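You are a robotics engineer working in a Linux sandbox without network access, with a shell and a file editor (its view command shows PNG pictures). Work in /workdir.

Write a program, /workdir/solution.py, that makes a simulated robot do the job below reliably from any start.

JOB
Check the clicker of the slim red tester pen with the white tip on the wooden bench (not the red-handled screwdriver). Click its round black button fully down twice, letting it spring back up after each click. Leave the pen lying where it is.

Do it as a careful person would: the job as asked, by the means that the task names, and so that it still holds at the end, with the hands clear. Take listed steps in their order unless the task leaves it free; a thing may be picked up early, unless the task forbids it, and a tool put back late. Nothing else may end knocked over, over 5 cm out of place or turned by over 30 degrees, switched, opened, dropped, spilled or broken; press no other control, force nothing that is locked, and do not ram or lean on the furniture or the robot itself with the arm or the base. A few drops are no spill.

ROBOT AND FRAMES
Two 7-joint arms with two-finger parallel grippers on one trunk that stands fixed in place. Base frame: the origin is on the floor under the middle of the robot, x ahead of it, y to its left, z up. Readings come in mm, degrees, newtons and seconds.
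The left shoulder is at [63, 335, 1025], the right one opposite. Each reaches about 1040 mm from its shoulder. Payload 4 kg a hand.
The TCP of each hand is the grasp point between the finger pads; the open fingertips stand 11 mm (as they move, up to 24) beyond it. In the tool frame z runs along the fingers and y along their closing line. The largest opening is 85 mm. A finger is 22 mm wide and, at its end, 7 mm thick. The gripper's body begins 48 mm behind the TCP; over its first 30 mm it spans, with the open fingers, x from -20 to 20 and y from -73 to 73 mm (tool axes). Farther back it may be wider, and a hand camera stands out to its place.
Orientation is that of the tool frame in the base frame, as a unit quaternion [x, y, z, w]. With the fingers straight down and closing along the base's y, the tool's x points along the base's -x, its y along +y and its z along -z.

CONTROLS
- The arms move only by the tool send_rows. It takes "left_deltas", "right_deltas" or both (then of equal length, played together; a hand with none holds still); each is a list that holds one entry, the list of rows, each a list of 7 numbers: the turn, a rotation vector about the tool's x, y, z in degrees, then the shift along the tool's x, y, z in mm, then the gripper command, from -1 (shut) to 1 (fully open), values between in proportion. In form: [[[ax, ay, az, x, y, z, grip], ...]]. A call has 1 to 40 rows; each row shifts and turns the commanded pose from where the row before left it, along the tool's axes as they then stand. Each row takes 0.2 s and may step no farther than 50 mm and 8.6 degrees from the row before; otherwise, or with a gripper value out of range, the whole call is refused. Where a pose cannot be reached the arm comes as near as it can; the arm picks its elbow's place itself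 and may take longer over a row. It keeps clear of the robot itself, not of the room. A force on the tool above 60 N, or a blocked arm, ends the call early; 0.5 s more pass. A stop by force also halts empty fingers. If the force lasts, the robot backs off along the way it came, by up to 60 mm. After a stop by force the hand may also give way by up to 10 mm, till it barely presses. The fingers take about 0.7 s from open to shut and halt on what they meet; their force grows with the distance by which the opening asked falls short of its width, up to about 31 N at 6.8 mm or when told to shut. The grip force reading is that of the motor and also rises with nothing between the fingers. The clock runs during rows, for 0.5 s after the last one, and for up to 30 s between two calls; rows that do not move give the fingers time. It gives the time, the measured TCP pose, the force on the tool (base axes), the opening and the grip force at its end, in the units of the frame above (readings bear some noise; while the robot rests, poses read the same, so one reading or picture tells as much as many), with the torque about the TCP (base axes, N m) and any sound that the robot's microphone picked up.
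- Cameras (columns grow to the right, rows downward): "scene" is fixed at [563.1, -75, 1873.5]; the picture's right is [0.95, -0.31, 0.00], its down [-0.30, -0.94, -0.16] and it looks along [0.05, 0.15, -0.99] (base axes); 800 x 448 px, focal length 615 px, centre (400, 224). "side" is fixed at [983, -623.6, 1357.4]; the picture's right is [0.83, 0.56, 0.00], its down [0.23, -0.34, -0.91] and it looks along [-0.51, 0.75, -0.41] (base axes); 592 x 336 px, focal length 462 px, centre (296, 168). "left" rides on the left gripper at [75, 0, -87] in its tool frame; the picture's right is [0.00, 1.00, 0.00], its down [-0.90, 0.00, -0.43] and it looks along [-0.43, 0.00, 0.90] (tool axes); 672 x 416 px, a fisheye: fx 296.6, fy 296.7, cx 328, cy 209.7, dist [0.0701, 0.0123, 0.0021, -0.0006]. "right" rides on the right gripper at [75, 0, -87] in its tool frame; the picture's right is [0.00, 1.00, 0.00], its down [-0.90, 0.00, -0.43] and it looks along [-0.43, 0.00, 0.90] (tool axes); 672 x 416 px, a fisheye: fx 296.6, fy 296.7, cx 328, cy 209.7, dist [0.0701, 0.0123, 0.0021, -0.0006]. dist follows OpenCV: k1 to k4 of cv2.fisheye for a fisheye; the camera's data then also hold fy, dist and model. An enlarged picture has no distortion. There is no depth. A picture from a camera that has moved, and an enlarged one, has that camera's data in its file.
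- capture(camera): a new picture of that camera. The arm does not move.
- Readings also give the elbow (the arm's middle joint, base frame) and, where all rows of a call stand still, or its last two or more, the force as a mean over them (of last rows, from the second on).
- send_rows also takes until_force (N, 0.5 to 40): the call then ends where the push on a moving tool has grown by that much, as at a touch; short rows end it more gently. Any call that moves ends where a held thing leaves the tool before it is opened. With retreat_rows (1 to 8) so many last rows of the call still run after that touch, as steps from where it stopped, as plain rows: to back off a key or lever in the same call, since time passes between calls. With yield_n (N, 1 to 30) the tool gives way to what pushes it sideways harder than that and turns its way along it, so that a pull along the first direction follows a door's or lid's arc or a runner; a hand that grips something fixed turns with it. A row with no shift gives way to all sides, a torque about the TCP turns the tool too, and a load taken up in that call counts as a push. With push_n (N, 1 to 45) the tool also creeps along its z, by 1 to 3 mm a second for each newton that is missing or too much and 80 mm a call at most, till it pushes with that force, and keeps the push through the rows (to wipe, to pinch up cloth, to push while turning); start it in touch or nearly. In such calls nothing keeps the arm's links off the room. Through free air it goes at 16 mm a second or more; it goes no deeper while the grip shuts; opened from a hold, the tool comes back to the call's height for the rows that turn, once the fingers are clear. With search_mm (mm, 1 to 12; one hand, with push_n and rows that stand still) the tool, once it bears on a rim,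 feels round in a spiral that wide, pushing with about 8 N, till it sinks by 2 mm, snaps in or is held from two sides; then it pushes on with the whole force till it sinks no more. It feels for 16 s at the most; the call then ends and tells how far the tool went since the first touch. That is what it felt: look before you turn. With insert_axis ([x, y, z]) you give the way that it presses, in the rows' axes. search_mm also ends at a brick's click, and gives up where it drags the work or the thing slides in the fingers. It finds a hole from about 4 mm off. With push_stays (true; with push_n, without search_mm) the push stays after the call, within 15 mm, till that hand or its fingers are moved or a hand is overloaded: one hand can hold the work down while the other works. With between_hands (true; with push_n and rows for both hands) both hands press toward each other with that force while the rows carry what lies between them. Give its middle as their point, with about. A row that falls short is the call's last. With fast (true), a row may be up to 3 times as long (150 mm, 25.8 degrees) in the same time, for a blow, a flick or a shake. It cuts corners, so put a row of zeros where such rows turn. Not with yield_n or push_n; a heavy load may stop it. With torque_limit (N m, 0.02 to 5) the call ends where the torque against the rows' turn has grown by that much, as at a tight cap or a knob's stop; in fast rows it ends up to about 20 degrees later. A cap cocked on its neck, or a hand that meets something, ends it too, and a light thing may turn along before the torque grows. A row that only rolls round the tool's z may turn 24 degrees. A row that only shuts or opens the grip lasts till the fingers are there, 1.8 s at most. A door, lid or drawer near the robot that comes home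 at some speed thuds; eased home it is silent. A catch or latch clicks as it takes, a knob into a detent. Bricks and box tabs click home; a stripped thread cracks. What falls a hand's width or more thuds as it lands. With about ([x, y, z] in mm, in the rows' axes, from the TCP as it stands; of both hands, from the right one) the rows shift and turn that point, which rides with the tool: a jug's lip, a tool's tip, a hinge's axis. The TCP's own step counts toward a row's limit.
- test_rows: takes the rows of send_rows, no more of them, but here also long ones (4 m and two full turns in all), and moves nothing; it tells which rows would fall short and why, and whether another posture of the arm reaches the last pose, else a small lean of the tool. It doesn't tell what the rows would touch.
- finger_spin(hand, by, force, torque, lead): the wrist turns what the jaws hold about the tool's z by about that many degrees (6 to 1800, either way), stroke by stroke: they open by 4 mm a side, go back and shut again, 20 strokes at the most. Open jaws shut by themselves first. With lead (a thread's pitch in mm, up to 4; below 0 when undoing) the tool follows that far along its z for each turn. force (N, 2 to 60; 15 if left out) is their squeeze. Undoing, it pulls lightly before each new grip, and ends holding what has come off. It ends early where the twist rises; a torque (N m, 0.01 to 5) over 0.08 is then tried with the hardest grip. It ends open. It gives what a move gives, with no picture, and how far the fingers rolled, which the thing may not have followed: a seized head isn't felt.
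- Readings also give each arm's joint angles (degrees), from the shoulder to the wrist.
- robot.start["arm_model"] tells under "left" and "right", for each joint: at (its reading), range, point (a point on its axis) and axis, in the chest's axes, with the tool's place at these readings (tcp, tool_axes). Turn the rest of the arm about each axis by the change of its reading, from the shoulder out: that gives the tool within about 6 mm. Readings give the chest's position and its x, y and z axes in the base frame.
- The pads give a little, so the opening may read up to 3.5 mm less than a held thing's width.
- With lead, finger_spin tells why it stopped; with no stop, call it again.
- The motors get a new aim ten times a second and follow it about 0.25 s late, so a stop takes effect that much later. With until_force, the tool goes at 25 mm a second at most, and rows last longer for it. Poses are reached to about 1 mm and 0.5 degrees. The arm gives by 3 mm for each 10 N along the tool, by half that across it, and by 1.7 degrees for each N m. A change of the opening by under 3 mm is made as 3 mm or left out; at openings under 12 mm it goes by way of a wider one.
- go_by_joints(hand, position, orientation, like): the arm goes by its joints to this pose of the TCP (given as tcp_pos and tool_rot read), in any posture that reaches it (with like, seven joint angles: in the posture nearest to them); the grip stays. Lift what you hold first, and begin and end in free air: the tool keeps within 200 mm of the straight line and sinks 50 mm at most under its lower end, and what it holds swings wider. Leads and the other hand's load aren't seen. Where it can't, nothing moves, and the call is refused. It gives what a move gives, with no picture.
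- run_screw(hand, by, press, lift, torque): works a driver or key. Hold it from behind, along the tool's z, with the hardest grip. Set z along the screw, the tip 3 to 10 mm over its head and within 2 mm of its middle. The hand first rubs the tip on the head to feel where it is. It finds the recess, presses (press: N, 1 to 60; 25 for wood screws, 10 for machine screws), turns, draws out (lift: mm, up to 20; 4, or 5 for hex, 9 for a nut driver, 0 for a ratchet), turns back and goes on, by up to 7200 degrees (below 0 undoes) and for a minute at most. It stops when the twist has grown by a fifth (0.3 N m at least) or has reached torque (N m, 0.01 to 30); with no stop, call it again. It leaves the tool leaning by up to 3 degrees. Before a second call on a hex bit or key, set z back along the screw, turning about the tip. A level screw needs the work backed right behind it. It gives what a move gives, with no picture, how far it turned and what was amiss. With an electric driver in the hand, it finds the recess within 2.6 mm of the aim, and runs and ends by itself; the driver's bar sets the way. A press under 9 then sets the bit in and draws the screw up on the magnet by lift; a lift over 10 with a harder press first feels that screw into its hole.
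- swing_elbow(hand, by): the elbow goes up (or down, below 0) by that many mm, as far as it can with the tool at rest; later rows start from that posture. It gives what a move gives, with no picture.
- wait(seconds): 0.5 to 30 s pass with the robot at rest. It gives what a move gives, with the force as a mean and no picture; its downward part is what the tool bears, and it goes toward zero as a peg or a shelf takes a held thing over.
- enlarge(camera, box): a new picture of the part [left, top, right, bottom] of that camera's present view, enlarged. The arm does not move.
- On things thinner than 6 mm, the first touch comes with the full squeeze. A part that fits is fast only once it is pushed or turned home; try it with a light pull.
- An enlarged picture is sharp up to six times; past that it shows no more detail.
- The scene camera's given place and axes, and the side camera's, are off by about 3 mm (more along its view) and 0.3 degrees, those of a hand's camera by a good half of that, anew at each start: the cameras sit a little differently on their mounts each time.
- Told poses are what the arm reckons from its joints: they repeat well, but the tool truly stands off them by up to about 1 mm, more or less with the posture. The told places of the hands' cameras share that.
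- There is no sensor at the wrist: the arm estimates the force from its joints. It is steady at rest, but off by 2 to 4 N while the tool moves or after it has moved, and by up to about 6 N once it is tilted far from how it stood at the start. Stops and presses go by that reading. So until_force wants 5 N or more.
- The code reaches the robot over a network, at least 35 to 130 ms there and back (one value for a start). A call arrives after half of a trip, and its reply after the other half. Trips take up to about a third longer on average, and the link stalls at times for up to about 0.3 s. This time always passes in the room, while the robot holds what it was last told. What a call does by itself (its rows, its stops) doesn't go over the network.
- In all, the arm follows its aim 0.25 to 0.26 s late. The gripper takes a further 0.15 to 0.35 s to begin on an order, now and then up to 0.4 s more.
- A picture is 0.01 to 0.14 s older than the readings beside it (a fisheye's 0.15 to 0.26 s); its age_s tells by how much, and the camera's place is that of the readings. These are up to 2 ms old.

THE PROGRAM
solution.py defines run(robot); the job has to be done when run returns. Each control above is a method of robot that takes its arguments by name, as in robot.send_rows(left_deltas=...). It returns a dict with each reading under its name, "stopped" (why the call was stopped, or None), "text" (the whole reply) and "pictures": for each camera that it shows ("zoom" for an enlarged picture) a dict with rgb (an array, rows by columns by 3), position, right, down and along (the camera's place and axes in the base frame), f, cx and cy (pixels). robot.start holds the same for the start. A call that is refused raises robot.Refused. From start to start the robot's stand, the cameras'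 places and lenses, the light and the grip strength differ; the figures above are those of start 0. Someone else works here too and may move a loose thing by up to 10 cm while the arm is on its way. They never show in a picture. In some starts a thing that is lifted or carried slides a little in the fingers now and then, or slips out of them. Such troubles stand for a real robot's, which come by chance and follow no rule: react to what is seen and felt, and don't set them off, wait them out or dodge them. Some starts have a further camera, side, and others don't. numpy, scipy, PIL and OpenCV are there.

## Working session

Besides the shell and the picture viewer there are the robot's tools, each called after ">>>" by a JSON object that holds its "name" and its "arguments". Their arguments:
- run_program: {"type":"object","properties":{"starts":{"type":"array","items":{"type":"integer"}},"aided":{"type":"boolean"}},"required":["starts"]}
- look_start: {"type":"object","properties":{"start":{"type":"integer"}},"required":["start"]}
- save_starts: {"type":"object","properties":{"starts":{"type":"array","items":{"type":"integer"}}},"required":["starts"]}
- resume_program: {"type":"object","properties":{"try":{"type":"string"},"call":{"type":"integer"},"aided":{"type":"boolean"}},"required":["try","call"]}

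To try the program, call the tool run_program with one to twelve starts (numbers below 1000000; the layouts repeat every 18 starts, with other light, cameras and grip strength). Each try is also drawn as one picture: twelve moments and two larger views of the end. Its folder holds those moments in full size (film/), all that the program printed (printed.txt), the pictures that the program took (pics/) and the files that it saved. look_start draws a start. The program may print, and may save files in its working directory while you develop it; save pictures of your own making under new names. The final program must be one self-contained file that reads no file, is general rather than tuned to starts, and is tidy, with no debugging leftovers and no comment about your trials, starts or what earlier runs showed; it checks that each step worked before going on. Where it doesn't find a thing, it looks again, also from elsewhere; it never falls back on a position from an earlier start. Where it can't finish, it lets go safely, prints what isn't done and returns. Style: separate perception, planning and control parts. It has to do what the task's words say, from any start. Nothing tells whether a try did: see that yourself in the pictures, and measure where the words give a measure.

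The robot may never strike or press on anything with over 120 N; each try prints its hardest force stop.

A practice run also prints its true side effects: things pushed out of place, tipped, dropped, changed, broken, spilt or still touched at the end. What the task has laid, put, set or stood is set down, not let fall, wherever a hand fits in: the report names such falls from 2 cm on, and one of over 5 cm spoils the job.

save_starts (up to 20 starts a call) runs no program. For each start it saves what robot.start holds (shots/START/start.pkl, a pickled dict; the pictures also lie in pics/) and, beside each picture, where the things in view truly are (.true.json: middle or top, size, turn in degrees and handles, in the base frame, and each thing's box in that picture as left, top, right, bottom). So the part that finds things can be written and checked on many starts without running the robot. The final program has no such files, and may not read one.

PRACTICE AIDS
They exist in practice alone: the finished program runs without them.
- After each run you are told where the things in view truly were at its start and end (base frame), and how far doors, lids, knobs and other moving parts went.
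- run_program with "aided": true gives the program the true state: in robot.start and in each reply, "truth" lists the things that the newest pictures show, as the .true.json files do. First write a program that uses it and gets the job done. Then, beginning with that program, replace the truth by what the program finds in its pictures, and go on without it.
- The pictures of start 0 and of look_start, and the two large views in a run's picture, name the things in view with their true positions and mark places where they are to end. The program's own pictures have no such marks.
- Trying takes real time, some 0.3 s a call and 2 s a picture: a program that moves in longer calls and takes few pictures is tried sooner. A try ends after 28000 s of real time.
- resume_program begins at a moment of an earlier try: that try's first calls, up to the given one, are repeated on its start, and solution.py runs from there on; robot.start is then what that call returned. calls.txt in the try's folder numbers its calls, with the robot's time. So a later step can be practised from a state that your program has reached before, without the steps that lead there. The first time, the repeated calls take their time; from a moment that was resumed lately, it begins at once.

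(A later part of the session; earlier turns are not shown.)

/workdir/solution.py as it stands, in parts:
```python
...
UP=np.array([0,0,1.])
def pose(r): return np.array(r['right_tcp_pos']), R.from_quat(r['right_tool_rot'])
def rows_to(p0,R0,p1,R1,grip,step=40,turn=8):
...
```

```bash
cd /workdir; cat > dev/stats.py <<'EOF'
import pickle,json,numpy as np,cv2
from PIL import Image,ImageDraw
def proj(p,X):
    d=np.asarray(X,float)-p['position'];return np.stack([p['cx']+p['f']*(d@p['right'])/(d@p['along']),p['cy']+p['f']*(d@p['down'])/(d@p['along'])],-1)
ax=np.array([np.cos(np.radians(35)),np.sin(np.radians(35)),0]);n=np.array([-ax[1],ax[0],0])
im=Image.new('RGB',(10*180,6*180))
for i in range(58):
    s=pickle.load(open(f'shots/{i}/start.pkl','rb'));p=s['pictures']['scene']
    B=np.array(json.load(open(f'shots/{i}/pics/000_scene.true.json'))['things'][0]['centre'])
    def samp(P):
        uv=np.round(proj(p,P)).astype(int);ok=(uv[:,0]>=0)&(uv[:,0]<800)&(uv[:,1]>=0)&(uv[:,1]<448);return np.median(p['rgb'][uv[ok,1],uv[ok,0]],0) if ok.any() else np.full(3,np.nan)
    red=samp([B+[0,0,-6]+ax*a+n*b for a in range(-15,95,3) for b in(-7,-4,4,7)])
    wood=samp([B+[0,0,-26]+ax*a+n*b for a in range(-15,95,3) for b in(-35,35)])
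    u,v=proj(p,B+ax*50)
    print(i,B,'side' in s['pictures'],p['rgb'].shape[:2],np.round(proj(p,B)),red,np.round(red[0]/red[1:],2),wood,np.round(wood[0]/wood[1:],2),s['right_joint angles'][:3])
    a=Image.fromarray(p['rgb']).crop((int(u-60),int(v-60),int(u+60),int(v+60))).resize((180,180));ImageDraw.Draw(a).text((2,2),str(i),fill=(255,255,0));im.paste(a,(i%10*180,i//10*180))
im.save('dev/z.png')
EOF
python3 dev/stats.py | tr -s ' ' | sed 's/\. / /g'
```

```text
0 [851 -30 906.] True (448, 800) [564 238.] [193 74 56.5] [2.61 3.42] [155 122.5 85.5] [1.27 1.81] [128.7, -24.7, 83.7]
1 [816 -65 906.] True (448, 800) [411 352.] [179 66 48.] [2.71 3.73] [160 123 82.5] [1.3 1.94] [-23.7, 16.9, -59.8]
2 [816 5 906.] True (448, 800) [394 388.] [193 76 56.] [2.54 3.45] [153 114 76.] [1.34 2.01] [-3.2, 18.6, -42.2]
3 [851 -30 906.] True (448, 800) [504 402.] [209 85 57.] [2.46 3.67] [149 107 70.] [1.39 2.13] [29.2, 0.3, 0.1]
4 [816 -65 906.] True (448, 800) [408 375.] [176 65 48.] [2.71 3.67] [149.5 114.5 79.5] [1.31 1.88] [122.7, -19.7, 83.0]
5 [816 5 906.] True (448, 800) [384 385.] [141 54 44.] [2.61 3.2 ] [125 95 65.] [1.32 1.92] [0.0, 15.0, -32.7]
6 [851 -30 906.] True (448, 800) [345 370.] [150 57 43.] [2.63 3.49] [118.5 91.5 62 ] [1.3 1.91] [29.5, 0.7, 0.0]
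7 [816 -65 906.] True (448, 800) [246 218.] [151.5 62 47 ] [2.44 3.22] [129 102 72.] [1.26 1.79] [30.2, 2.4, -1.0]
8 [816 5 906.] True (448, 800) [393 347.] [209 83 62.5] [2.52 3.34] [138.5 106.5 72 ] [1.3 1.92] [-13.6, 15.8, -48.7]
9 [851 -30 906.] True (448, 800) [492 403.] [178.5 72 54 ] [2.48 3.31] [136 107 73.] [1.27 1.86] [30.0, 1.9, -0.6]
10 [816 -65 906.] True (448, 800) [375 390.] [100 51 38.] [1.96 2.63] [106.5 83 58 ] [1.28 1.84] [-25.7, 6.6, -45.7]
11 [816 5 906.] True (448, 800) [424 369.] [165 58 39.] [2.84 4.23] [131 97 61.5] [1.35 2.13] [-6.9, 16.9, -44.0]
12 [816 -65 906.] True (448, 800) [499 340.] [186.5 72.5 56 ] [2.57 3.33] [148.5 116 82 ] [1.28 1.81] [-32.5, 26.1, -65.3]
13 [816 5 906.] True (448, 800) [528 351.] [177 64 47.] [2.77 3.77] [145 105 71.5] [1.38 2.03] [-11.1, 17.4, -47.7]
14 [816 5 906.] True (448, 800) [406 343.] [172 73 57.] [2.36 3.02] [129 103.5 72 ] [1.25 1.79] [-36.0, 22.1, -79.6]
15 [816 5 906.] True (448, 800) [455 403.] [234 88 64.] [2.66 3.66] [163 121 84.5] [1.35 1.93] [32.3, 4.4, -0.5]
16 [816 5 906.] True (448, 800) [346 360.] [144.5 80 64 ] [1.81 2.26] [120 95 68.5] [1.26 1.75] [-18.5, 17.6, -55.4]
17 [816 5 906.] True (448, 800) [395 374.] [188 76 58.] [2.47 3.24] [152.5 115 78 ] [1.33 1.96] [5.1, 16.7, -29.1]
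18 [851 -30 906.] True (448, 800) [443 375.] [105.5 52 38 ] [2.03 2.78] [115 88 61.] [1.31 1.89] [-19.6, 8.6, -43.0]
19 [816 -65 906.] True (448, 800) [314 403.] [157 62.5 51 ] [2.51 3.08] [132 102 73.] [1.29 1.81] [-20.6, 8.5, -44.1]
20 [816 5 906.] True (448, 800) [484 404.] [152 56.5 42 ] [2.69 3.62] [122.5 92.5 63 ] [1.32 1.94] [31.6, 7.2, -4.5]
21 [851 -30 906.] True (448, 800) [531 403.] [157 59 47.] [2.66 3.34] [123 97 71.] [1.27 1.73] [22.0, 1.4, -8.4]
22 [816 -65 906.] True (448, 800) [261 246.] [183 66 45.] [2.77 4.07] [118.5 92 65 ] [1.29 1.82] [120.6, -21.3, 81.9]
23 [816 5 906.] True (448, 800) [244 246.] [114 64 46.] [1.78 2.48] [129 95.5 67 ] [1.35 1.93] [30.1, 2.8, -1.0]
24 [851 -30 906.] True (448, 800) [506 403.] [182 64 44.] [2.84 4.14] [142 106 68.] [1.34 2.09] [14.7, 5.5, -21.0]
25 [816 -65 906.] True (448, 800) [389 379.] [168 63 46.5] [2.67 3.61] [125.5 94.5 64 ] [1.33 1.96] [-23.2, 17.7, -60.3]
26 [816 5 906.] True (448, 800) [473 399.] [168 68 53.] [2.47 3.17] [132 103 73.] [1.28 1.81] [32.2, 4.1, -0.4]
27 [851 -30 906.] True (448, 800) [481 401.] [169 65 52.] [2.6 3.25] [155 130 93.] [1.19 1.67] [-13.7, 11.4, -41.5]
28 [816 -65 906.] True (448, 800) [338 400.] [161.5 58 43 ] [2.78 3.76] [152 115 78.] [1.32 1.95] [-17.7, 14.1, -51.1]
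29 [816 5 906.] True (448, 800) [413 367.] [133 53 42.] [2.51 3.17] [118 91 66.5] [1.3 1.77] [-12.9, 16.8, -48.6]
30 [816 -65 906.] True (448, 800) [546 312.] [205.5 78 59 ] [2.63 3.48] [166.5 130.5 92 ] [1.28 1.81] [-7.9, 15.7, -43.4]
31 [816 5 906.] True (448, 800) [334 386.] [166 59 42.] [2.81 3.95] [128 91 59.] [1.41 2.17] [34.6, 7.3, -1.0]
32 [816 5 906.] True (448, 800) [409 383.] [144 52 38.] [2.77 3.79] [106.5 79 52 ] [1.35 2.05] [-36.5, 22.2, -81.3]
33 [816 5 906.] True (448, 800) [406 376.] [145.5 60 48.5] [2.42 3 ] [119.5 95 68 ] [1.26 1.76] [-1.9, 14.9, -34.5]
34 [816 5 906.] True (448, 800) [276 344.] [154.5 70 53 ] [2.21 2.92] [130.5 103.5 72 ] [1.26 1.81] [25.6, 7.0, -11.0]
35 [816 5 906.] True (448, 800) [470 327.] [190 75 57.] [2.53 3.33] [154 118 81.] [1.31 1.9 ] [29.4, 1.3, -0.6]
36 [851 -30 906.] True (448, 800) [416 384.] [168.5 66 48.5] [2.55 3.47] [132 99 67.] [1.33 1.97] [-26.7, 12.0, -56.2]
37 [816 -65 906.] True (448, 800) [428 359.] [187.5 70 51 ] [2.68 3.68] [124 92.5 66 ] [1.34 1.88] [-28.8, 11.2, -57.0]
38 [816 5 906.] True (448, 800) [327 163.] [148 57 41.] [2.6 3.61] [122 94 62.] [1.3 1.97] [0.0, 16.0, -34.4]
39 [851 -30 906.] True (448, 800) [396 369.] [177 70 52.] [2.53 3.4 ] [131.5 98 68.5] [1.34 1.92] [133.8, -26.1, 82.2]
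40 [816 -65 906.] True (448, 800) [399 403.] [145 56 43.] [2.59 3.37] [115 87 58.] [1.32 1.98] [-22.2, 10.8, -49.6]
41 [816 5 906.] True (448, 800) [368 389.] [131 62 54.] [2.11 2.43] [121 104 79.] [1.16 1.53] [-8.9, 18.1, -46.4]
42 [851 -30 906.] True (448, 800) [360 390.] [211 89.5 62 ] [2.36 3.4 ] [154.5 113.5 78 ] [1.36 1.98] [-42.8, 18.4, -80.6]
43 [816 -65 906.] True (448, 800) [417 381.] [146 58 46.] [2.52 3.17] [126 99 69.] [1.27 1.83] [30.9, 1.9, 0.5]
44 [816 5 906.] True (448, 800) [512 396.] [152 56 40.5] [2.71 3.75] [118 89 58.] [1.33 2.03] [34.4, 5.3, 1.2]
45 [851 -30 906.] True (448, 800) [339 395.] [152.5 61 44 ] [2.5 3.47] [118.5 88.5 57.5] [1.34 2.06] [-25.2, 17.6, -61.3]
46 [816 -65 906.] True (448, 800) [559 373.] [140.5 56 46 ] [2.51 3.05] [139.5 111.5 81 ] [1.25 1.72] [14.3, 2.5, -17.5]
47 [816 5 906.] True (448, 800) [417 399.] [105 50 40.] [2.1 2.62] [130.5 105.5 76 ] [1.24 1.72] [-12.5, 17.8, -50.2]
48 [816 -65 906.] True (448, 800) [328 354.] [165 74 64.] [2.23 2.58] [137 111 80.] [1.23 1.71] [29.2, -2.3, 2.4]
49 [816 5 906.] True (448, 800) [499 339.] [117.5 61.5 48 ] [1.91 2.45] [140.5 114 77 ] [1.23 1.82] [30.5, 7.3, -5.7]
50 [816 5 906.] True (448, 800) [406 367.] [120.5 54 40 ] [2.23 3.01] [118.5 91 62 ] [1.3 1.91] [-6.4, 16.4, -42.8]
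51 [816 5 906.] True (448, 800) [404 380.] [182 68 49.] [2.68 3.71] [123 94 65.5] [1.31 1.88] [14.5, 5.6, -21.4]
52 [816 5 906.] True (448, 800) [293 344.] [158 61 46.] [2.59 3.43] [124 96 65.] [1.29 1.91] [-31.5, 22.3, -75.0]
53 [816 5 906.] True (448, 800) [533 390.] [163 61 47.] [2.67 3.47] [134.5 101 71 ] [1.33 1.89] [30.1, 1.9, -0.2]
54 [851 -30 906.] True (448, 800) [336 146.] [155 61 44.] [2.54 3.52] [118.5 95 64 ] [1.25 1.85] [23.8, 1.4, -6.4]
55 [816 -65 906.] True (448, 800) [550 301.] [154.5 55 39 ] [2.81 3.96] [122.5 95 64.5] [1.29 1.9 ] [-12.9, 13.5, -44.6]
56 [816 5 906.] True (448, 800) [410 389.] [148 62 51.] [2.39 2.9 ] [120 99 70.] [1.21 1.71] [-27.3, 13.7, -58.1]
57 [851 -30 906.] True (448, 800) [526 401.] [140.5 50 40.5] [2.81 3.47] [129 96 68.] [1.34 1.9 ] [33.5, 5.9, -1.1]
```

View /workdir/dev/z.png

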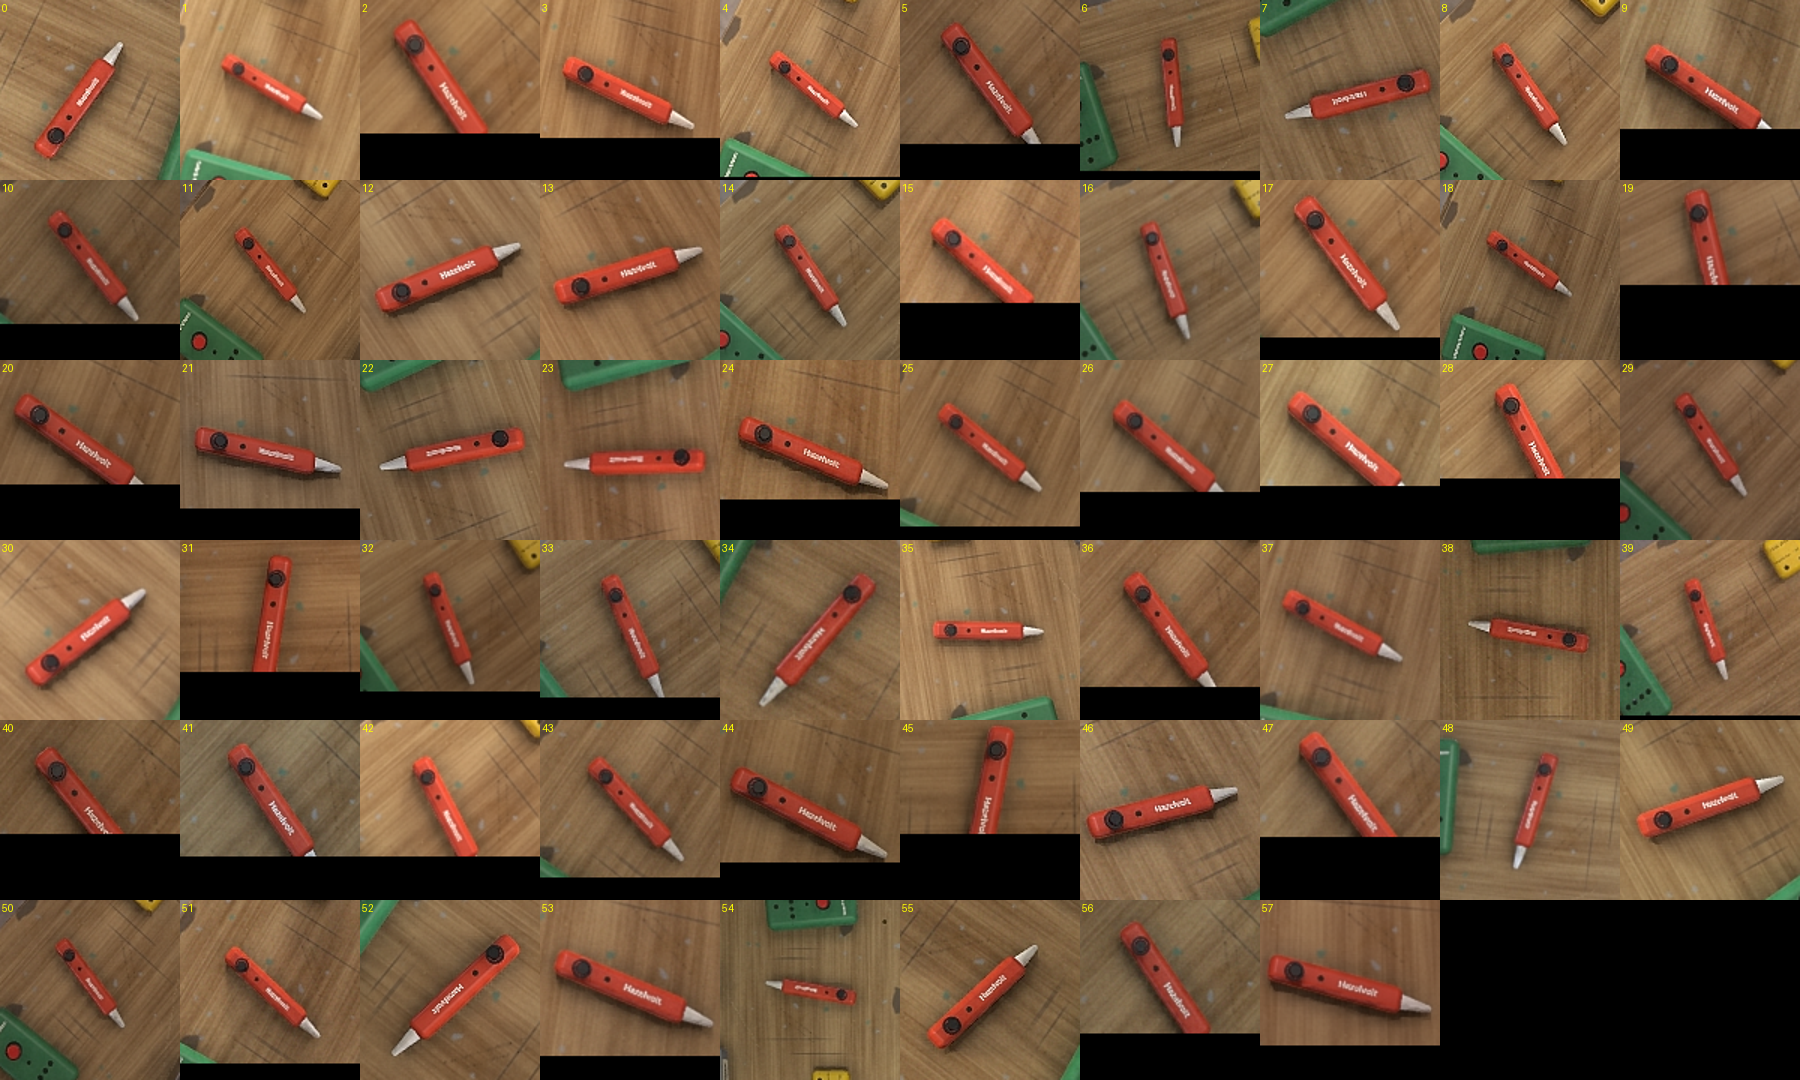

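```bash
cd /workdir; cat > dev/geo.py <<'EOF'
import json,numpy as np,cv2,pickle
from PIL import Image
from scipy.spatial.transform import Rotation as R
def load(f):
    p=json.load(open(f+'.json'));p['rgb']=np.array(Image.open(f+'.png').convert('RGB'));return p
def pix(p,X):
    l=(X-np.array(p['position']))@np.array([p['right'],p['down'],p['along']]).T
    fl=l[...,:2]/l[...,2:]
    if 'dist' in p: fl=cv2.fisheye.distortPoints(fl.reshape(-1,1,2),np.eye(3),np.array(p['dist'])).reshape(fl.shape)
    return (fl*p['f']+[p['cx'],p['cy']]-.5).astype(np.float32)
ax=np.array([np.cos(np.radians(35)),np.sin(np.radians(35)),0]);n=np.array([-ax[1],ax[0],0])
out=[]
for f,z in(('runs/004_start0/pics/012_right',900),('runs/004_start0/pics/012_right',890),('runs/004_start0/pics/010_zoom',900),('runs/005_start0/pics/009_zoom',902)):
    p=load(f);a,b=np.meshgrid(np.arange(-30,150,1/8),np.arange(-18,18,1/8))
    im=cv2.remap(p['rgb'],pix(p,np.array([851,-30,z])+a[...,None]*ax-b[...,None]*n),None,cv2.INTER_LINEAR)
    for k in range(-30,150,10):
        x=(k+30)*8;cv2.line(im,(x,0),(x,25),(255,255,0));cv2.putText(im,str(k),(x+2,20),0,.4,(255,255,0))
    out.append(im)
Image.fromarray(np.vstack(out)).save('dev/z.png')
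m=set()
for i in range(58):
    s=pickle.load(open(f'shots/{i}/start.pkl','rb'))
    for h in('left','right'):
        p=s['pictures'][h];m.add((h,tuple(np.round(R.from_quat(s[h+'_tool_rot']).inv().apply(p['position']-s[h+'_tcp_pos']))+0),p['f'],p['rgb'].shape))
print(m)
EOF
python3 dev/geo.py
```

```text
{('right', (np.float64(74.0), np.float64(-1.0), np.float64(-88.0)), 296.6, (416, 672, 3)), ('left', (np.float64(75.0), np.float64(0.0), np.float64(-86.0)), 296.6, (416, 672, 3)), ('left', (np.float64(75.0), np.float64(-1.0), np.float64(-86.0)), 296.6, (416, 672, 3)), ('left', (np.float64(76.0), np.float64(0.0), np.float64(-86.0)), 296.6, (416, 672, 3)), ('right', (np.float64(75.0), np.float64(0.0), np.float64(-88.0)), 296.6, (416, 672, 3)), ('left', (np.float64(75.0), np.float64(0.0), np.float64(-87.0)), 296.6, (416, 672, 3)), ('right', (np.float64(74.0), np.float64(0.0), np.float64(-88.0)), 296.6, (416, 672, 3)), ('left', (np.float64(75.0), np.float64(1.0), np.float64(-86.0)), 296.6, (416, 672, 3)), ('right', (np.float64(75.0), np.float64(1.0), np.float64(-88.0)), 296.6, (416, 672, 3)), ('right', (np.float64(75.0), np.float64(-1.0), np.float64(-88.0)), 296.6, (416, 672, 3)), ('right', (np.float64(76.0), np.float64(-1.0), np.float64(-88.0)), 296.6, (416, 672, 3)), ('right', (np.float64(76.0), np.float64(0.0), np.float64(-88.0)), 296.6, (416, 672, 3))}
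```

View /workdir/dev/z.png

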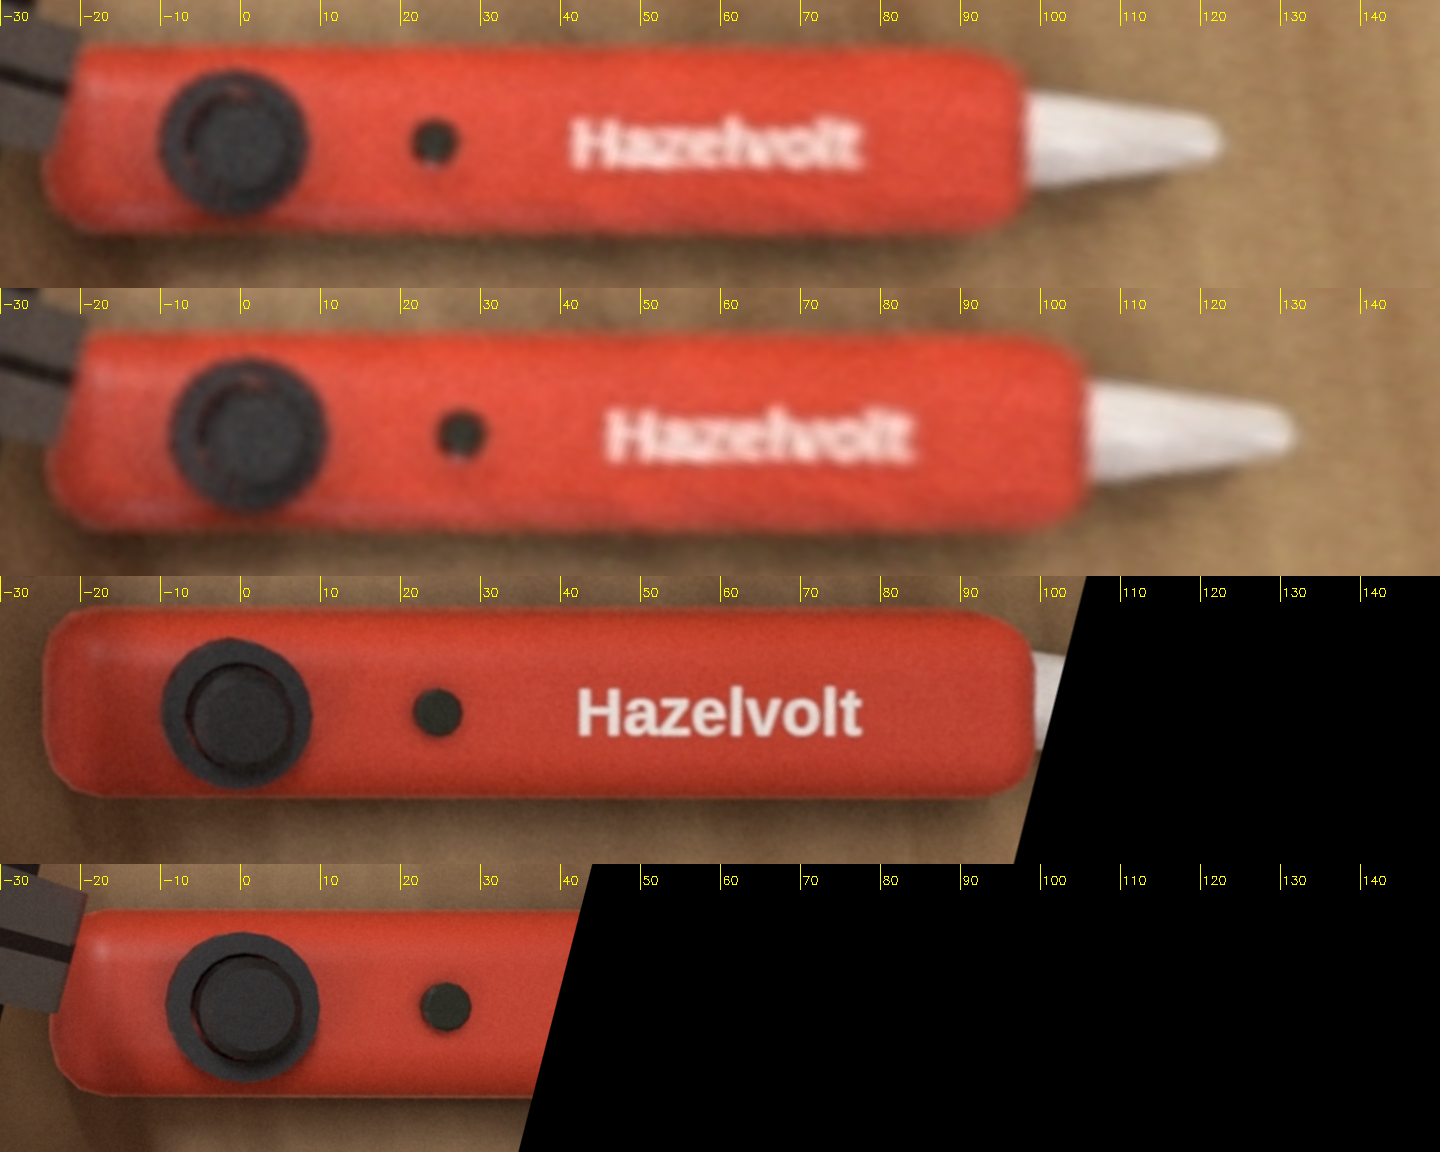

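```bash
cd /workdir; cat > dev/main.py <<'EOF'
"""Click the round black button of the red tester pen twice and leave the pen where it lies.

The pen is found by its red body, black button and white tip. One hand leans its shut fingers
over it, measures the button from two places with its own camera, and pushes it straight down
with the fingers' lower edge until it sinks no farther. Lengths are in mm, in the base frame.
"""
from dataclasses import dataclass, replace

import cv2
import numpy as np
from scipy.spatial.transform import Rotation

CLICKS = 2
UP = np.array([0.0, 0.0, 1.0])

# The pen's shape. Places along it and heights count from the middle of the button's collar.
PEN_WIDTH = 24.0
COLLAR_DIAMETER = 18.6
BUTTON_RISE = 7.0
BUTTON_TRAVEL = 4.0
LAMP_ALONG, LAMP_RISE = 25.0, -1.0
BARREL_ALONG, BARREL_RISE = (32.0, 92.0), -2.0
TIP_ALONG, TIP_RISE = (106.0, 126.0), -10.0

# The shut fingers in the tool frame: the edge that presses and the edge that the camera sees.
PRESSING_EDGE = np.array([-11.0, 0.0, 24.0])
VISIBLE_EDGE = np.array([10.0, 0.0, 23.0])
FINGERS_WIDTH = 13.0


class Setback(Exception):
    """A step did not work out."""


def unit(vector):
    return vector / np.linalg.norm(vector, axis=-1, keepdims=True)


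def level(vector):
    return vector * [1.0, 1.0, 0.0]


# ------------------------------------------------------------------------------- perception

class View:
    """A picture together with the geometry of its camera."""

    def __init__(self, picture):
        self.rgb = cv2.GaussianBlur(np.asarray(picture["rgb"], np.float32), (0, 0), 0.8)
        self.size = np.array(self.rgb.shape[1::-1])
        self.position = np.array(picture["position"], float)
        self.axes = np.array([picture["right"], picture["down"], picture["along"]], float)
        self.focal = np.array([picture["f"], picture.get("fy", picture["f"])], float)
        self.centre = np.array([picture["cx"], picture["cy"]], float) - 0.5
        self.fisheye = np.array(picture["dist"], float) if picture.get("model") == "fisheye" else None

    def pixels(self, points):
        local = (points - self.position) @ self.axes.T
        flat = local[..., :2] / np.maximum(local[..., 2:], 1e-3)
        if self.fisheye is not None:
            flat = cv2.fisheye.distortPoints(flat.reshape(-1, 1, 2), np.eye(3), self.fisheye).reshape(flat.shape)
        return flat * self.focal + self.centre

    def rays(self, pixels):
        flat = (pixels - self.centre) / self.focal
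        if self.fisheye is not None:
            flat = cv2.fisheye.undistortPoints(flat.reshape(-1, 1, 2), np.eye(3), self.fisheye).reshape(-1, 2)
        return unit(np.c_[flat, np.ones(len(flat))] @ self.axes)

    def box_round(self, points):
        """The part of the picture that holds these points, or None if they are out of view."""
        pixels = self.pixels(np.asarray(points))
        low = np.clip(np.floor(pixels.min(0)), 0, self.size)
        high = np.clip(np.ceil(pixels.max(0)), 0, self.size)
        return [int(n) for n in (*low, *high)] if (high - low).min() >= 8 else None


class Sheet:
    """What a view shows on a rectangle in space, drawn to scale; columns run along `axis`."""

    def __init__(self, view, origin, axis, along, across, normal=UP, scale=4.0):
        a, b = np.meshgrid(np.arange(*along, 1 / scale), np.arange(*across, 1 / scale))
        self.scale = scale
        self.points = origin + a[..., None] * axis + b[..., None] * np.cross(normal, axis)
        pixels = view.pixels(self.points).astype(np.float32)
        self.seen = ((pixels >= 0) & (pixels <= view.size - 1)).all(-1)
        self.rgb = cv2.remap(view.rgb, pixels, None, cv2.INTER_LINEAR)

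    def disc(self, diameter):
        return cv2.getStructuringElement(cv2.MORPH_ELLIPSE, (int(diameter * self.scale) | 1,) * 2)


@dataclass
class Pen:
    """Where the pen lies: the middle of its button's collar, and the way to its tip."""
    collar: np.ndarray
    axis: np.ndarray

    @property
    def button(self):
        return self.collar + BUTTON_RISE * UP

    def sheet(self, view, along, half_width, rise, scale=4.0):
        return Sheet(view, self.collar + rise * UP, self.axis, along, (-half_width, half_width), scale=scale)


@dataclass
class Sighting:
    """The pen as one picture shows it; its distance is judged from the size of the collar."""
    pen: Pen
    eye: np.ndarray
    lamp_lit: bool


def warmth(rgb):
    return (rgb[..., 0] - rgb[..., 2]) / (rgb[..., 0] + rgb[..., 2] + 10.0)


def is_red(rgb):
    r, g, b = np.moveaxis(rgb, -1, 0)
    return (r > 35) & (r > 1.7 * g) & (r > 1.6 * b) & (g - b < 0.3 * (r - b))


def is_black(rgb, red_level):
    return (rgb[..., 0] < 0.6 * red_level) & (warmth(rgb) < 0.18)


def is_white(rgb, red_level):
    return (rgb.min(-1) > 0.45 * red_level) & (warmth(rgb) < 0.18)


def regions(mask):
    """The connected parts of a mask, the largest first."""
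    count, labels, stats, _ = cv2.connectedComponentsWithStats(mask.astype(np.uint8))
    order = 1 + np.argsort(-stats[1:, cv2.CC_STAT_AREA])
    return [labels == n for n in order[:25]]


def oblong(points):
    """Middle, long axis, length and width of the smallest rectangle round points of a level plane."""
    corners = cv2.boxPoints(cv2.minAreaRect(points[:, :2].astype(np.float32))).astype(float)
    short, long = sorted((corners[1] - corners[0], corners[2] - corners[1]), key=np.linalg.norm)
    length = max(np.linalg.norm(long), 1e-6)
    return np.r_[corners.mean(0), points[0, 2]], np.r_[long / length, 0.0], length, np.linalg.norm(short)


def red_bars(view):
    """Middle and axis of each slim red thing in view, placed as if it were as wide as the pen."""
    bars = []
    mask = cv2.morphologyEx(is_red(view.rgb).astype(np.uint8), cv2.MORPH_CLOSE, np.ones((3, 3)))
    for region in regions(mask):
        if region.sum() < 60:
            break
        rays = view.rays(np.argwhere(region)[:, ::-1].astype(float))
        if rays[:, 2].max() > -0.3:
            continue
        middle, axis, length, width = oblong(1000.0 * rays / -rays[:, 2:])
        if 1.8 * width < length < 8.0 * width:
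            bars.append((view.position + middle * PEN_WIDTH / width, axis))
    return bars


def find_collar(sheet, red, eye):
    """The round black spot on a red ground: its mask and its diameter, or None."""
    black = is_black(sheet.rgb, np.median(sheet.rgb[red, 0])) & sheet.seen
    black = cv2.morphologyEx(black.astype(np.uint8), cv2.MORPH_CLOSE, sheet.disc(1.5))
    black = cv2.morphologyEx(black, cv2.MORPH_OPEN, sheet.disc(8.0))
    for spot in regions(black):
        rim = cv2.dilate(spot.astype(np.uint8), sheet.disc(4.0)).astype(bool) & ~spot
        points = sheet.points[spot]
        _, _, length, width = oblong(points)
        if width < 28.0 and length < 1.5 * width and red[rim].mean() > 0.25 and sheet.seen[rim].all():
            # Seen aslant the collar looks longer by its height, but not wider.
            crosswise = unit(np.cross(UP, points.mean(0) - eye + [1e-3, 0.0, 0.0]))
            return spot, 4.0 * np.std(points @ crosswise)
    return None


def read_pen(view, middle, axis):
    """The pen, if the red bar with this middle and axis is the pen; else None."""
    sheet = Sheet(view, middle, axis, (-110.0, 110.0), (-35.0, 35.0))
    red = is_red(sheet.rgb) & sheet.seen
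    collar = find_collar(sheet, red, view.position) if red.sum() > 1000 else None
    if collar is None:
        return None
    spot, diameter = collar
    solid = cv2.morphologyEx((red | spot).astype(np.uint8), cv2.MORPH_CLOSE, sheet.disc(3.0))
    body = next(region for region in regions(solid) if region[spot].any())
    body_middle, axis, length, width = oblong(sheet.points[body])
    spot_middle = sheet.points[spot].mean(0)
    if not (diameter < width < 2.5 * diameter and 3.5 * diameter < length < 9.0 * diameter):
        return None
    pen = Pen(view.position + (spot_middle - view.position) * COLLAR_DIAMETER / diameter,
              axis if (body_middle - spot_middle) @ axis > 0 else -axis)
    red_level = np.median(sheet.rgb[red, 0])
    if not shows_pen(view, pen, red_level):
        return None
    lamp = pen.sheet(view, (LAMP_ALONG - 1.5, LAMP_ALONG + 1.5), 1.5, LAMP_RISE)
    return Sighting(pen, view.position, bool(np.median(lamp.rgb[..., 1]) > 0.7 * red_level))


def shows_pen(view, pen, red_level):
    """Whether barrel and white tip are where this pen has them, as far as they are in view."""
    barrel = pen.sheet(view, BARREL_ALONG, 9.0, BARREL_RISE)
    tip = pen.sheet(view, TIP_ALONG, 7.0, TIP_RISE)
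    bare = barrel.seen & ~is_black(barrel.rgb, red_level)
    if is_red(barrel.rgb[bare]).sum() < 0.65 * bare.sum():
        return False
    hidden = ~tip.seen | is_black(tip.rgb, red_level)
    return hidden.mean() > 0.3 or is_white(tip.rgb, red_level).mean() > 0.15


def triangulate(first, second):
    """The pen from two sightings, or None if they do not show it at one and the same place."""
    rays = [unit(s.pen.collar - s.eye) for s in (first, second)]
    (s, t), *_ = np.linalg.lstsq(np.c_[rays[0], -rays[1]], second.eye - first.eye, rcond=None)
    a, b = first.eye + s * rays[0], second.eye + t * rays[1]
    size_error = np.linalg.norm(b - second.pen.collar) / abs(t)
    if np.linalg.norm(a - b) > 2.0 or size_error > 0.06:
        return None
    return replace(second.pen, collar=b)


def fingertip_shift(view, edge, rotation):
    """How far from their told place the shut fingertips appear (tool frame), and how clearly."""
    sight = unit(edge - view.position)
    axis = unit(np.cross(rotation.apply([0.0, 1.0, 0.0]), sight))
    sheet = Sheet(view, edge, axis, (-11.0, 7.0), (-14.0, 14.0), normal=sight, scale=8.0)
    ground = np.clip(warmth(sheet.rgb), 0.0, 0.25)
    a, b = np.meshgrid(np.arange(-5.0, 1.5, 1 / 8), np.arange(-8.0, 8.0, 1 / 8))
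    outline = ((a > 0) | (np.abs(b) > FINGERS_WIDTH / 2)).astype(np.float32)
    _, clearness, _, (column, row) = cv2.minMaxLoc(cv2.matchTemplate(ground, outline, cv2.TM_CCOEFF_NORMED))
    return rotation.inv().apply(sheet.points[row + 64, column + 40] - edge), clearness


def button_face(view, pen):
    """The grey pattern of button and collar, with the light and the grain taken out."""
    sheet = pen.sheet(view, (-10.0, 10.0), 10.0, 0.0, scale=8.0)
    return sheet.rgb[..., 1:].mean(-1)


class Eyes:
    """Takes the pictures."""

    def __init__(self, robot):
        self.robot = robot

    def capture(self, camera):
        return View(self.robot.capture(camera=camera)["pictures"][camera])

    def enlarge(self, camera, view, points):
        box = view.box_round(points)
        return View(self.robot.enlarge(camera=camera, box=box)["pictures"]["zoom"]) if box else view

    def find_pen(self, camera, view, near=None):
        """Looks closely at each slim red thing in the view until one proves to be the pen."""
        bars = red_bars(view)
        if near is not None:
            bars.sort(key=lambda bar: -unit(bar[0] - view.position) @ unit(near - view.position))
        for middle, axis in bars[:8]:
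            corners = [middle + a * axis + b * np.cross(UP, axis) for a in (-95, 0, 95) for b in (-25, 25)]
            sighting = read_pen(self.enlarge(camera, view, corners), middle, axis)
            if sighting:
                return sighting
        return None
EOF
cat > dev/collect.py <<'EOF'

# ---- data collection
def rows_to(p0,R0,p1,R1,grip,step=40,turn=8):
    rv=(R0.inv()*R1).as_rotvec(degrees=True)
    n=int(max(1,np.ceil(np.linalg.norm(p1-p0)/step),np.ceil(np.linalg.norm(rv)/turn)))
    rows=[];Rk=R0
    for k in range(n):
        rows.append([*map(float,rv/n),*map(float,Rk.inv().apply((p1-p0)/n)),grip]);Rk=Rk*Rotation.from_rotvec(rv/n,degrees=True)
    return rows
def run(robot):
    import pickle
    R=Rotation;s=robot.start;eyes=Eyes(robot);log=[]
    def truthB(r): return np.array([t for t in r['truth'] if t['name']=='volt stick button'][0]['handles'][0])
    try: B=truthB(s)
    except IndexError: B=None
    for cam in ('scene','side'):
        if cam in s['pictures']:
            v=View(s['pictures'][cam]);g=eyes.find_pen(cam,v)
            print(cam,len(red_bars(v)),g and (np.round(g.pen.button-B,1),np.round(np.degrees(np.arctan2(*g.pen.axis[1::-1])),1),g.lamp_lit))
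    sh=np.array([63,-330,1025.]);h=unit(level(B-sh));th=np.radians(35)
    z=np.sin(th)*h-np.cos(th)*UP;x=np.cos(th)*h+np.sin(th)*UP;y=np.cross(z,x)
    Rt=R.from_matrix(np.c_[x,y,z]);edge=Rt.apply(PRESSING_EDGE)
    r=robot.send_rows(right_deltas=[[[0,0,0,0,0,0,-1]]])
    goal=B-edge-130*h+170*UP
    r=robot.go_by_joints(hand='right',position=goal.tolist(),orientation=Rt.as_quat().tolist(),like=[21,35,0,70,0,45,0])
    for name,off in [('S',None),('A',(-87,70,55)),('B',(-87,0,25)),('H',(0,0,25)),('B2',(-87,0,25))]:
        if off:
            tgt=B-edge+off[0]*h+off[1]*y+off[2]*UP
            r=robot.send_rows(right_deltas=[rows_to(goal,Rt,tgt,Rt,-1)+[[0,0,0,0,0,0,-1]]]);goal=tgt
        c=robot.capture(camera='right');v=View(c['pictures']['right'])
        try: B1=truthB(c)
        except IndexError: B1=B
        if np.abs(B1-B).max()>2: print('MOVED',name,B1-B)
        B=B1
        p=np.array(r['right_tcp_pos']);Rm=R.from_quat(r['right_tool_rot'])
        g=eyes.find_pen('right',v,B) if name!='H' else None
        e=p+Rm.apply(VISIBLE_EDGE)
        zf=eyes.enlarge('right',v,[e+Rm.apply([a,b,0]) for a in(-16,16) for b in(-22,22)]) if name in('B','H','S') else None
        zb=eyes.enlarge('right',v,[B+[a,b,-7] for a in(-18,18) for b in(-18,18)]) if name in('A','B','B2') else None
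        fs=zf and fingertip_shift(zf,e,Rm)
        print(name,np.round(p-goal,1),g and (np.round(g.pen.button-B,1),np.round(np.degrees(np.arctan2(*g.pen.axis[1::-1])),1),g.lamp_lit),fs and (np.round(fs[0],1),round(fs[1],2)))
        log.append(dict(name=name,B=B,p=p,q=r['right_tool_rot'],sight=g and (g.pen.collar,g.pen.axis,g.eye),fs=fs))
    pickle.dump(log,open('log.pkl','wb'))
EOF
cat dev/main.py dev/collect.py > solution.py; cat > dev/t1.py <<'EOF'
import sys,pickle,json,numpy as np
sys.path.insert(0,'dev');from main import *
for i in range(58):
    s=pickle.load(open(f'shots/{i}/start.pkl','rb'))
    B=np.array(json.load(open(f'shots/{i}/pics/000_scene.true.json'))['things'][0]['handles'][0])
    o=[]
    for cam in('scene','side'):
        if cam not in s['pictures']: continue
        v=View(s['pictures'][cam]);bars=red_bars(v)
        g=[(k,read_pen(v,*b)) for k,b in enumerate(bars)]
        o.append((len(bars),[(k,np.round(x.pen.button-B).tolist()) for k,x in g if x]))
    print(i,o)
EOF
python3 dev/t1.py
```

```text
0 [(2, []), (1, [])]
1 [(3, []), (1, [])]
2 [(5, []), (1, [])]
3 [(1, []), (1, [])]
4 [(4, []), (1, [])]
5 [(7, []), (1, [])]
6 [(2, []), (1, [])]
7 [(2, []), (3, [])]
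8 [(4, []), (1, [])]
9 [(4, []), (2, [])]
10 [(8, []), (1, [])]
11 [(3, []), (1, [])]
12 [(3, []), (2, [])]
13 [(4, []), (1, [])]
14 [(3, []), (1, [])]
15 [(3, []), (1, [])]
16 [(3, []), (3, [])]
17 [(5, []), (1, [])]
18 [(5, []), (1, [])]
19 [(1, []), (1, [])]
20 [(3, []), (1, [])]
21 [(2, []), (1, [])]
22 [(2, []), (2, [])]
23 [(2, []), (2, [])]
24 [(2, []), (1, [])]
25 [(7, []), (1, [])]
26 [(5, []), (1, [])]
27 [(1, []), (1, [])]
28 [(5, []), (1, [])]
29 [(5, []), (3, [])]
30 [(7, []), (1, [])]
31 [(2, []), (1, [])]
32 [(5, []), (1, [])]
33 [(4, []), (2, [])]
34 [(2, []), (1, [])]
35 [(1, []), (1, [])]
36 [(5, []), (1, [(0, [-155.0, 3.0, -118.0])])]
37 [(4, []), (1, [])]
38 [(7, []), (1, [])]
39 [(3, []), (2, [])]
40 [(4, []), (2, [])]
41 [(3, []), (1, [])]
42 [(5, []), (2, [])]
43 [(6, []), (1, [])]
44 [(2, []), (1, [])]
45 [(2, []), (1, [])]
46 [(5, []), (1, [])]
47 [(4, []), (1, [])]
48 [(3, []), (2, [])]
49 [(5, []), (2, [])]
50 [(5, []), (1, [])]
51 [(5, []), (3, [])]
52 [(2, []), (1, [])]
53 [(2, []), (1, [])]
54 [(2, []), (1, [])]
55 [(5, []), (1, [])]
56 [(2, []), (1, [])]
57 [(2, []), (1, [])]
```

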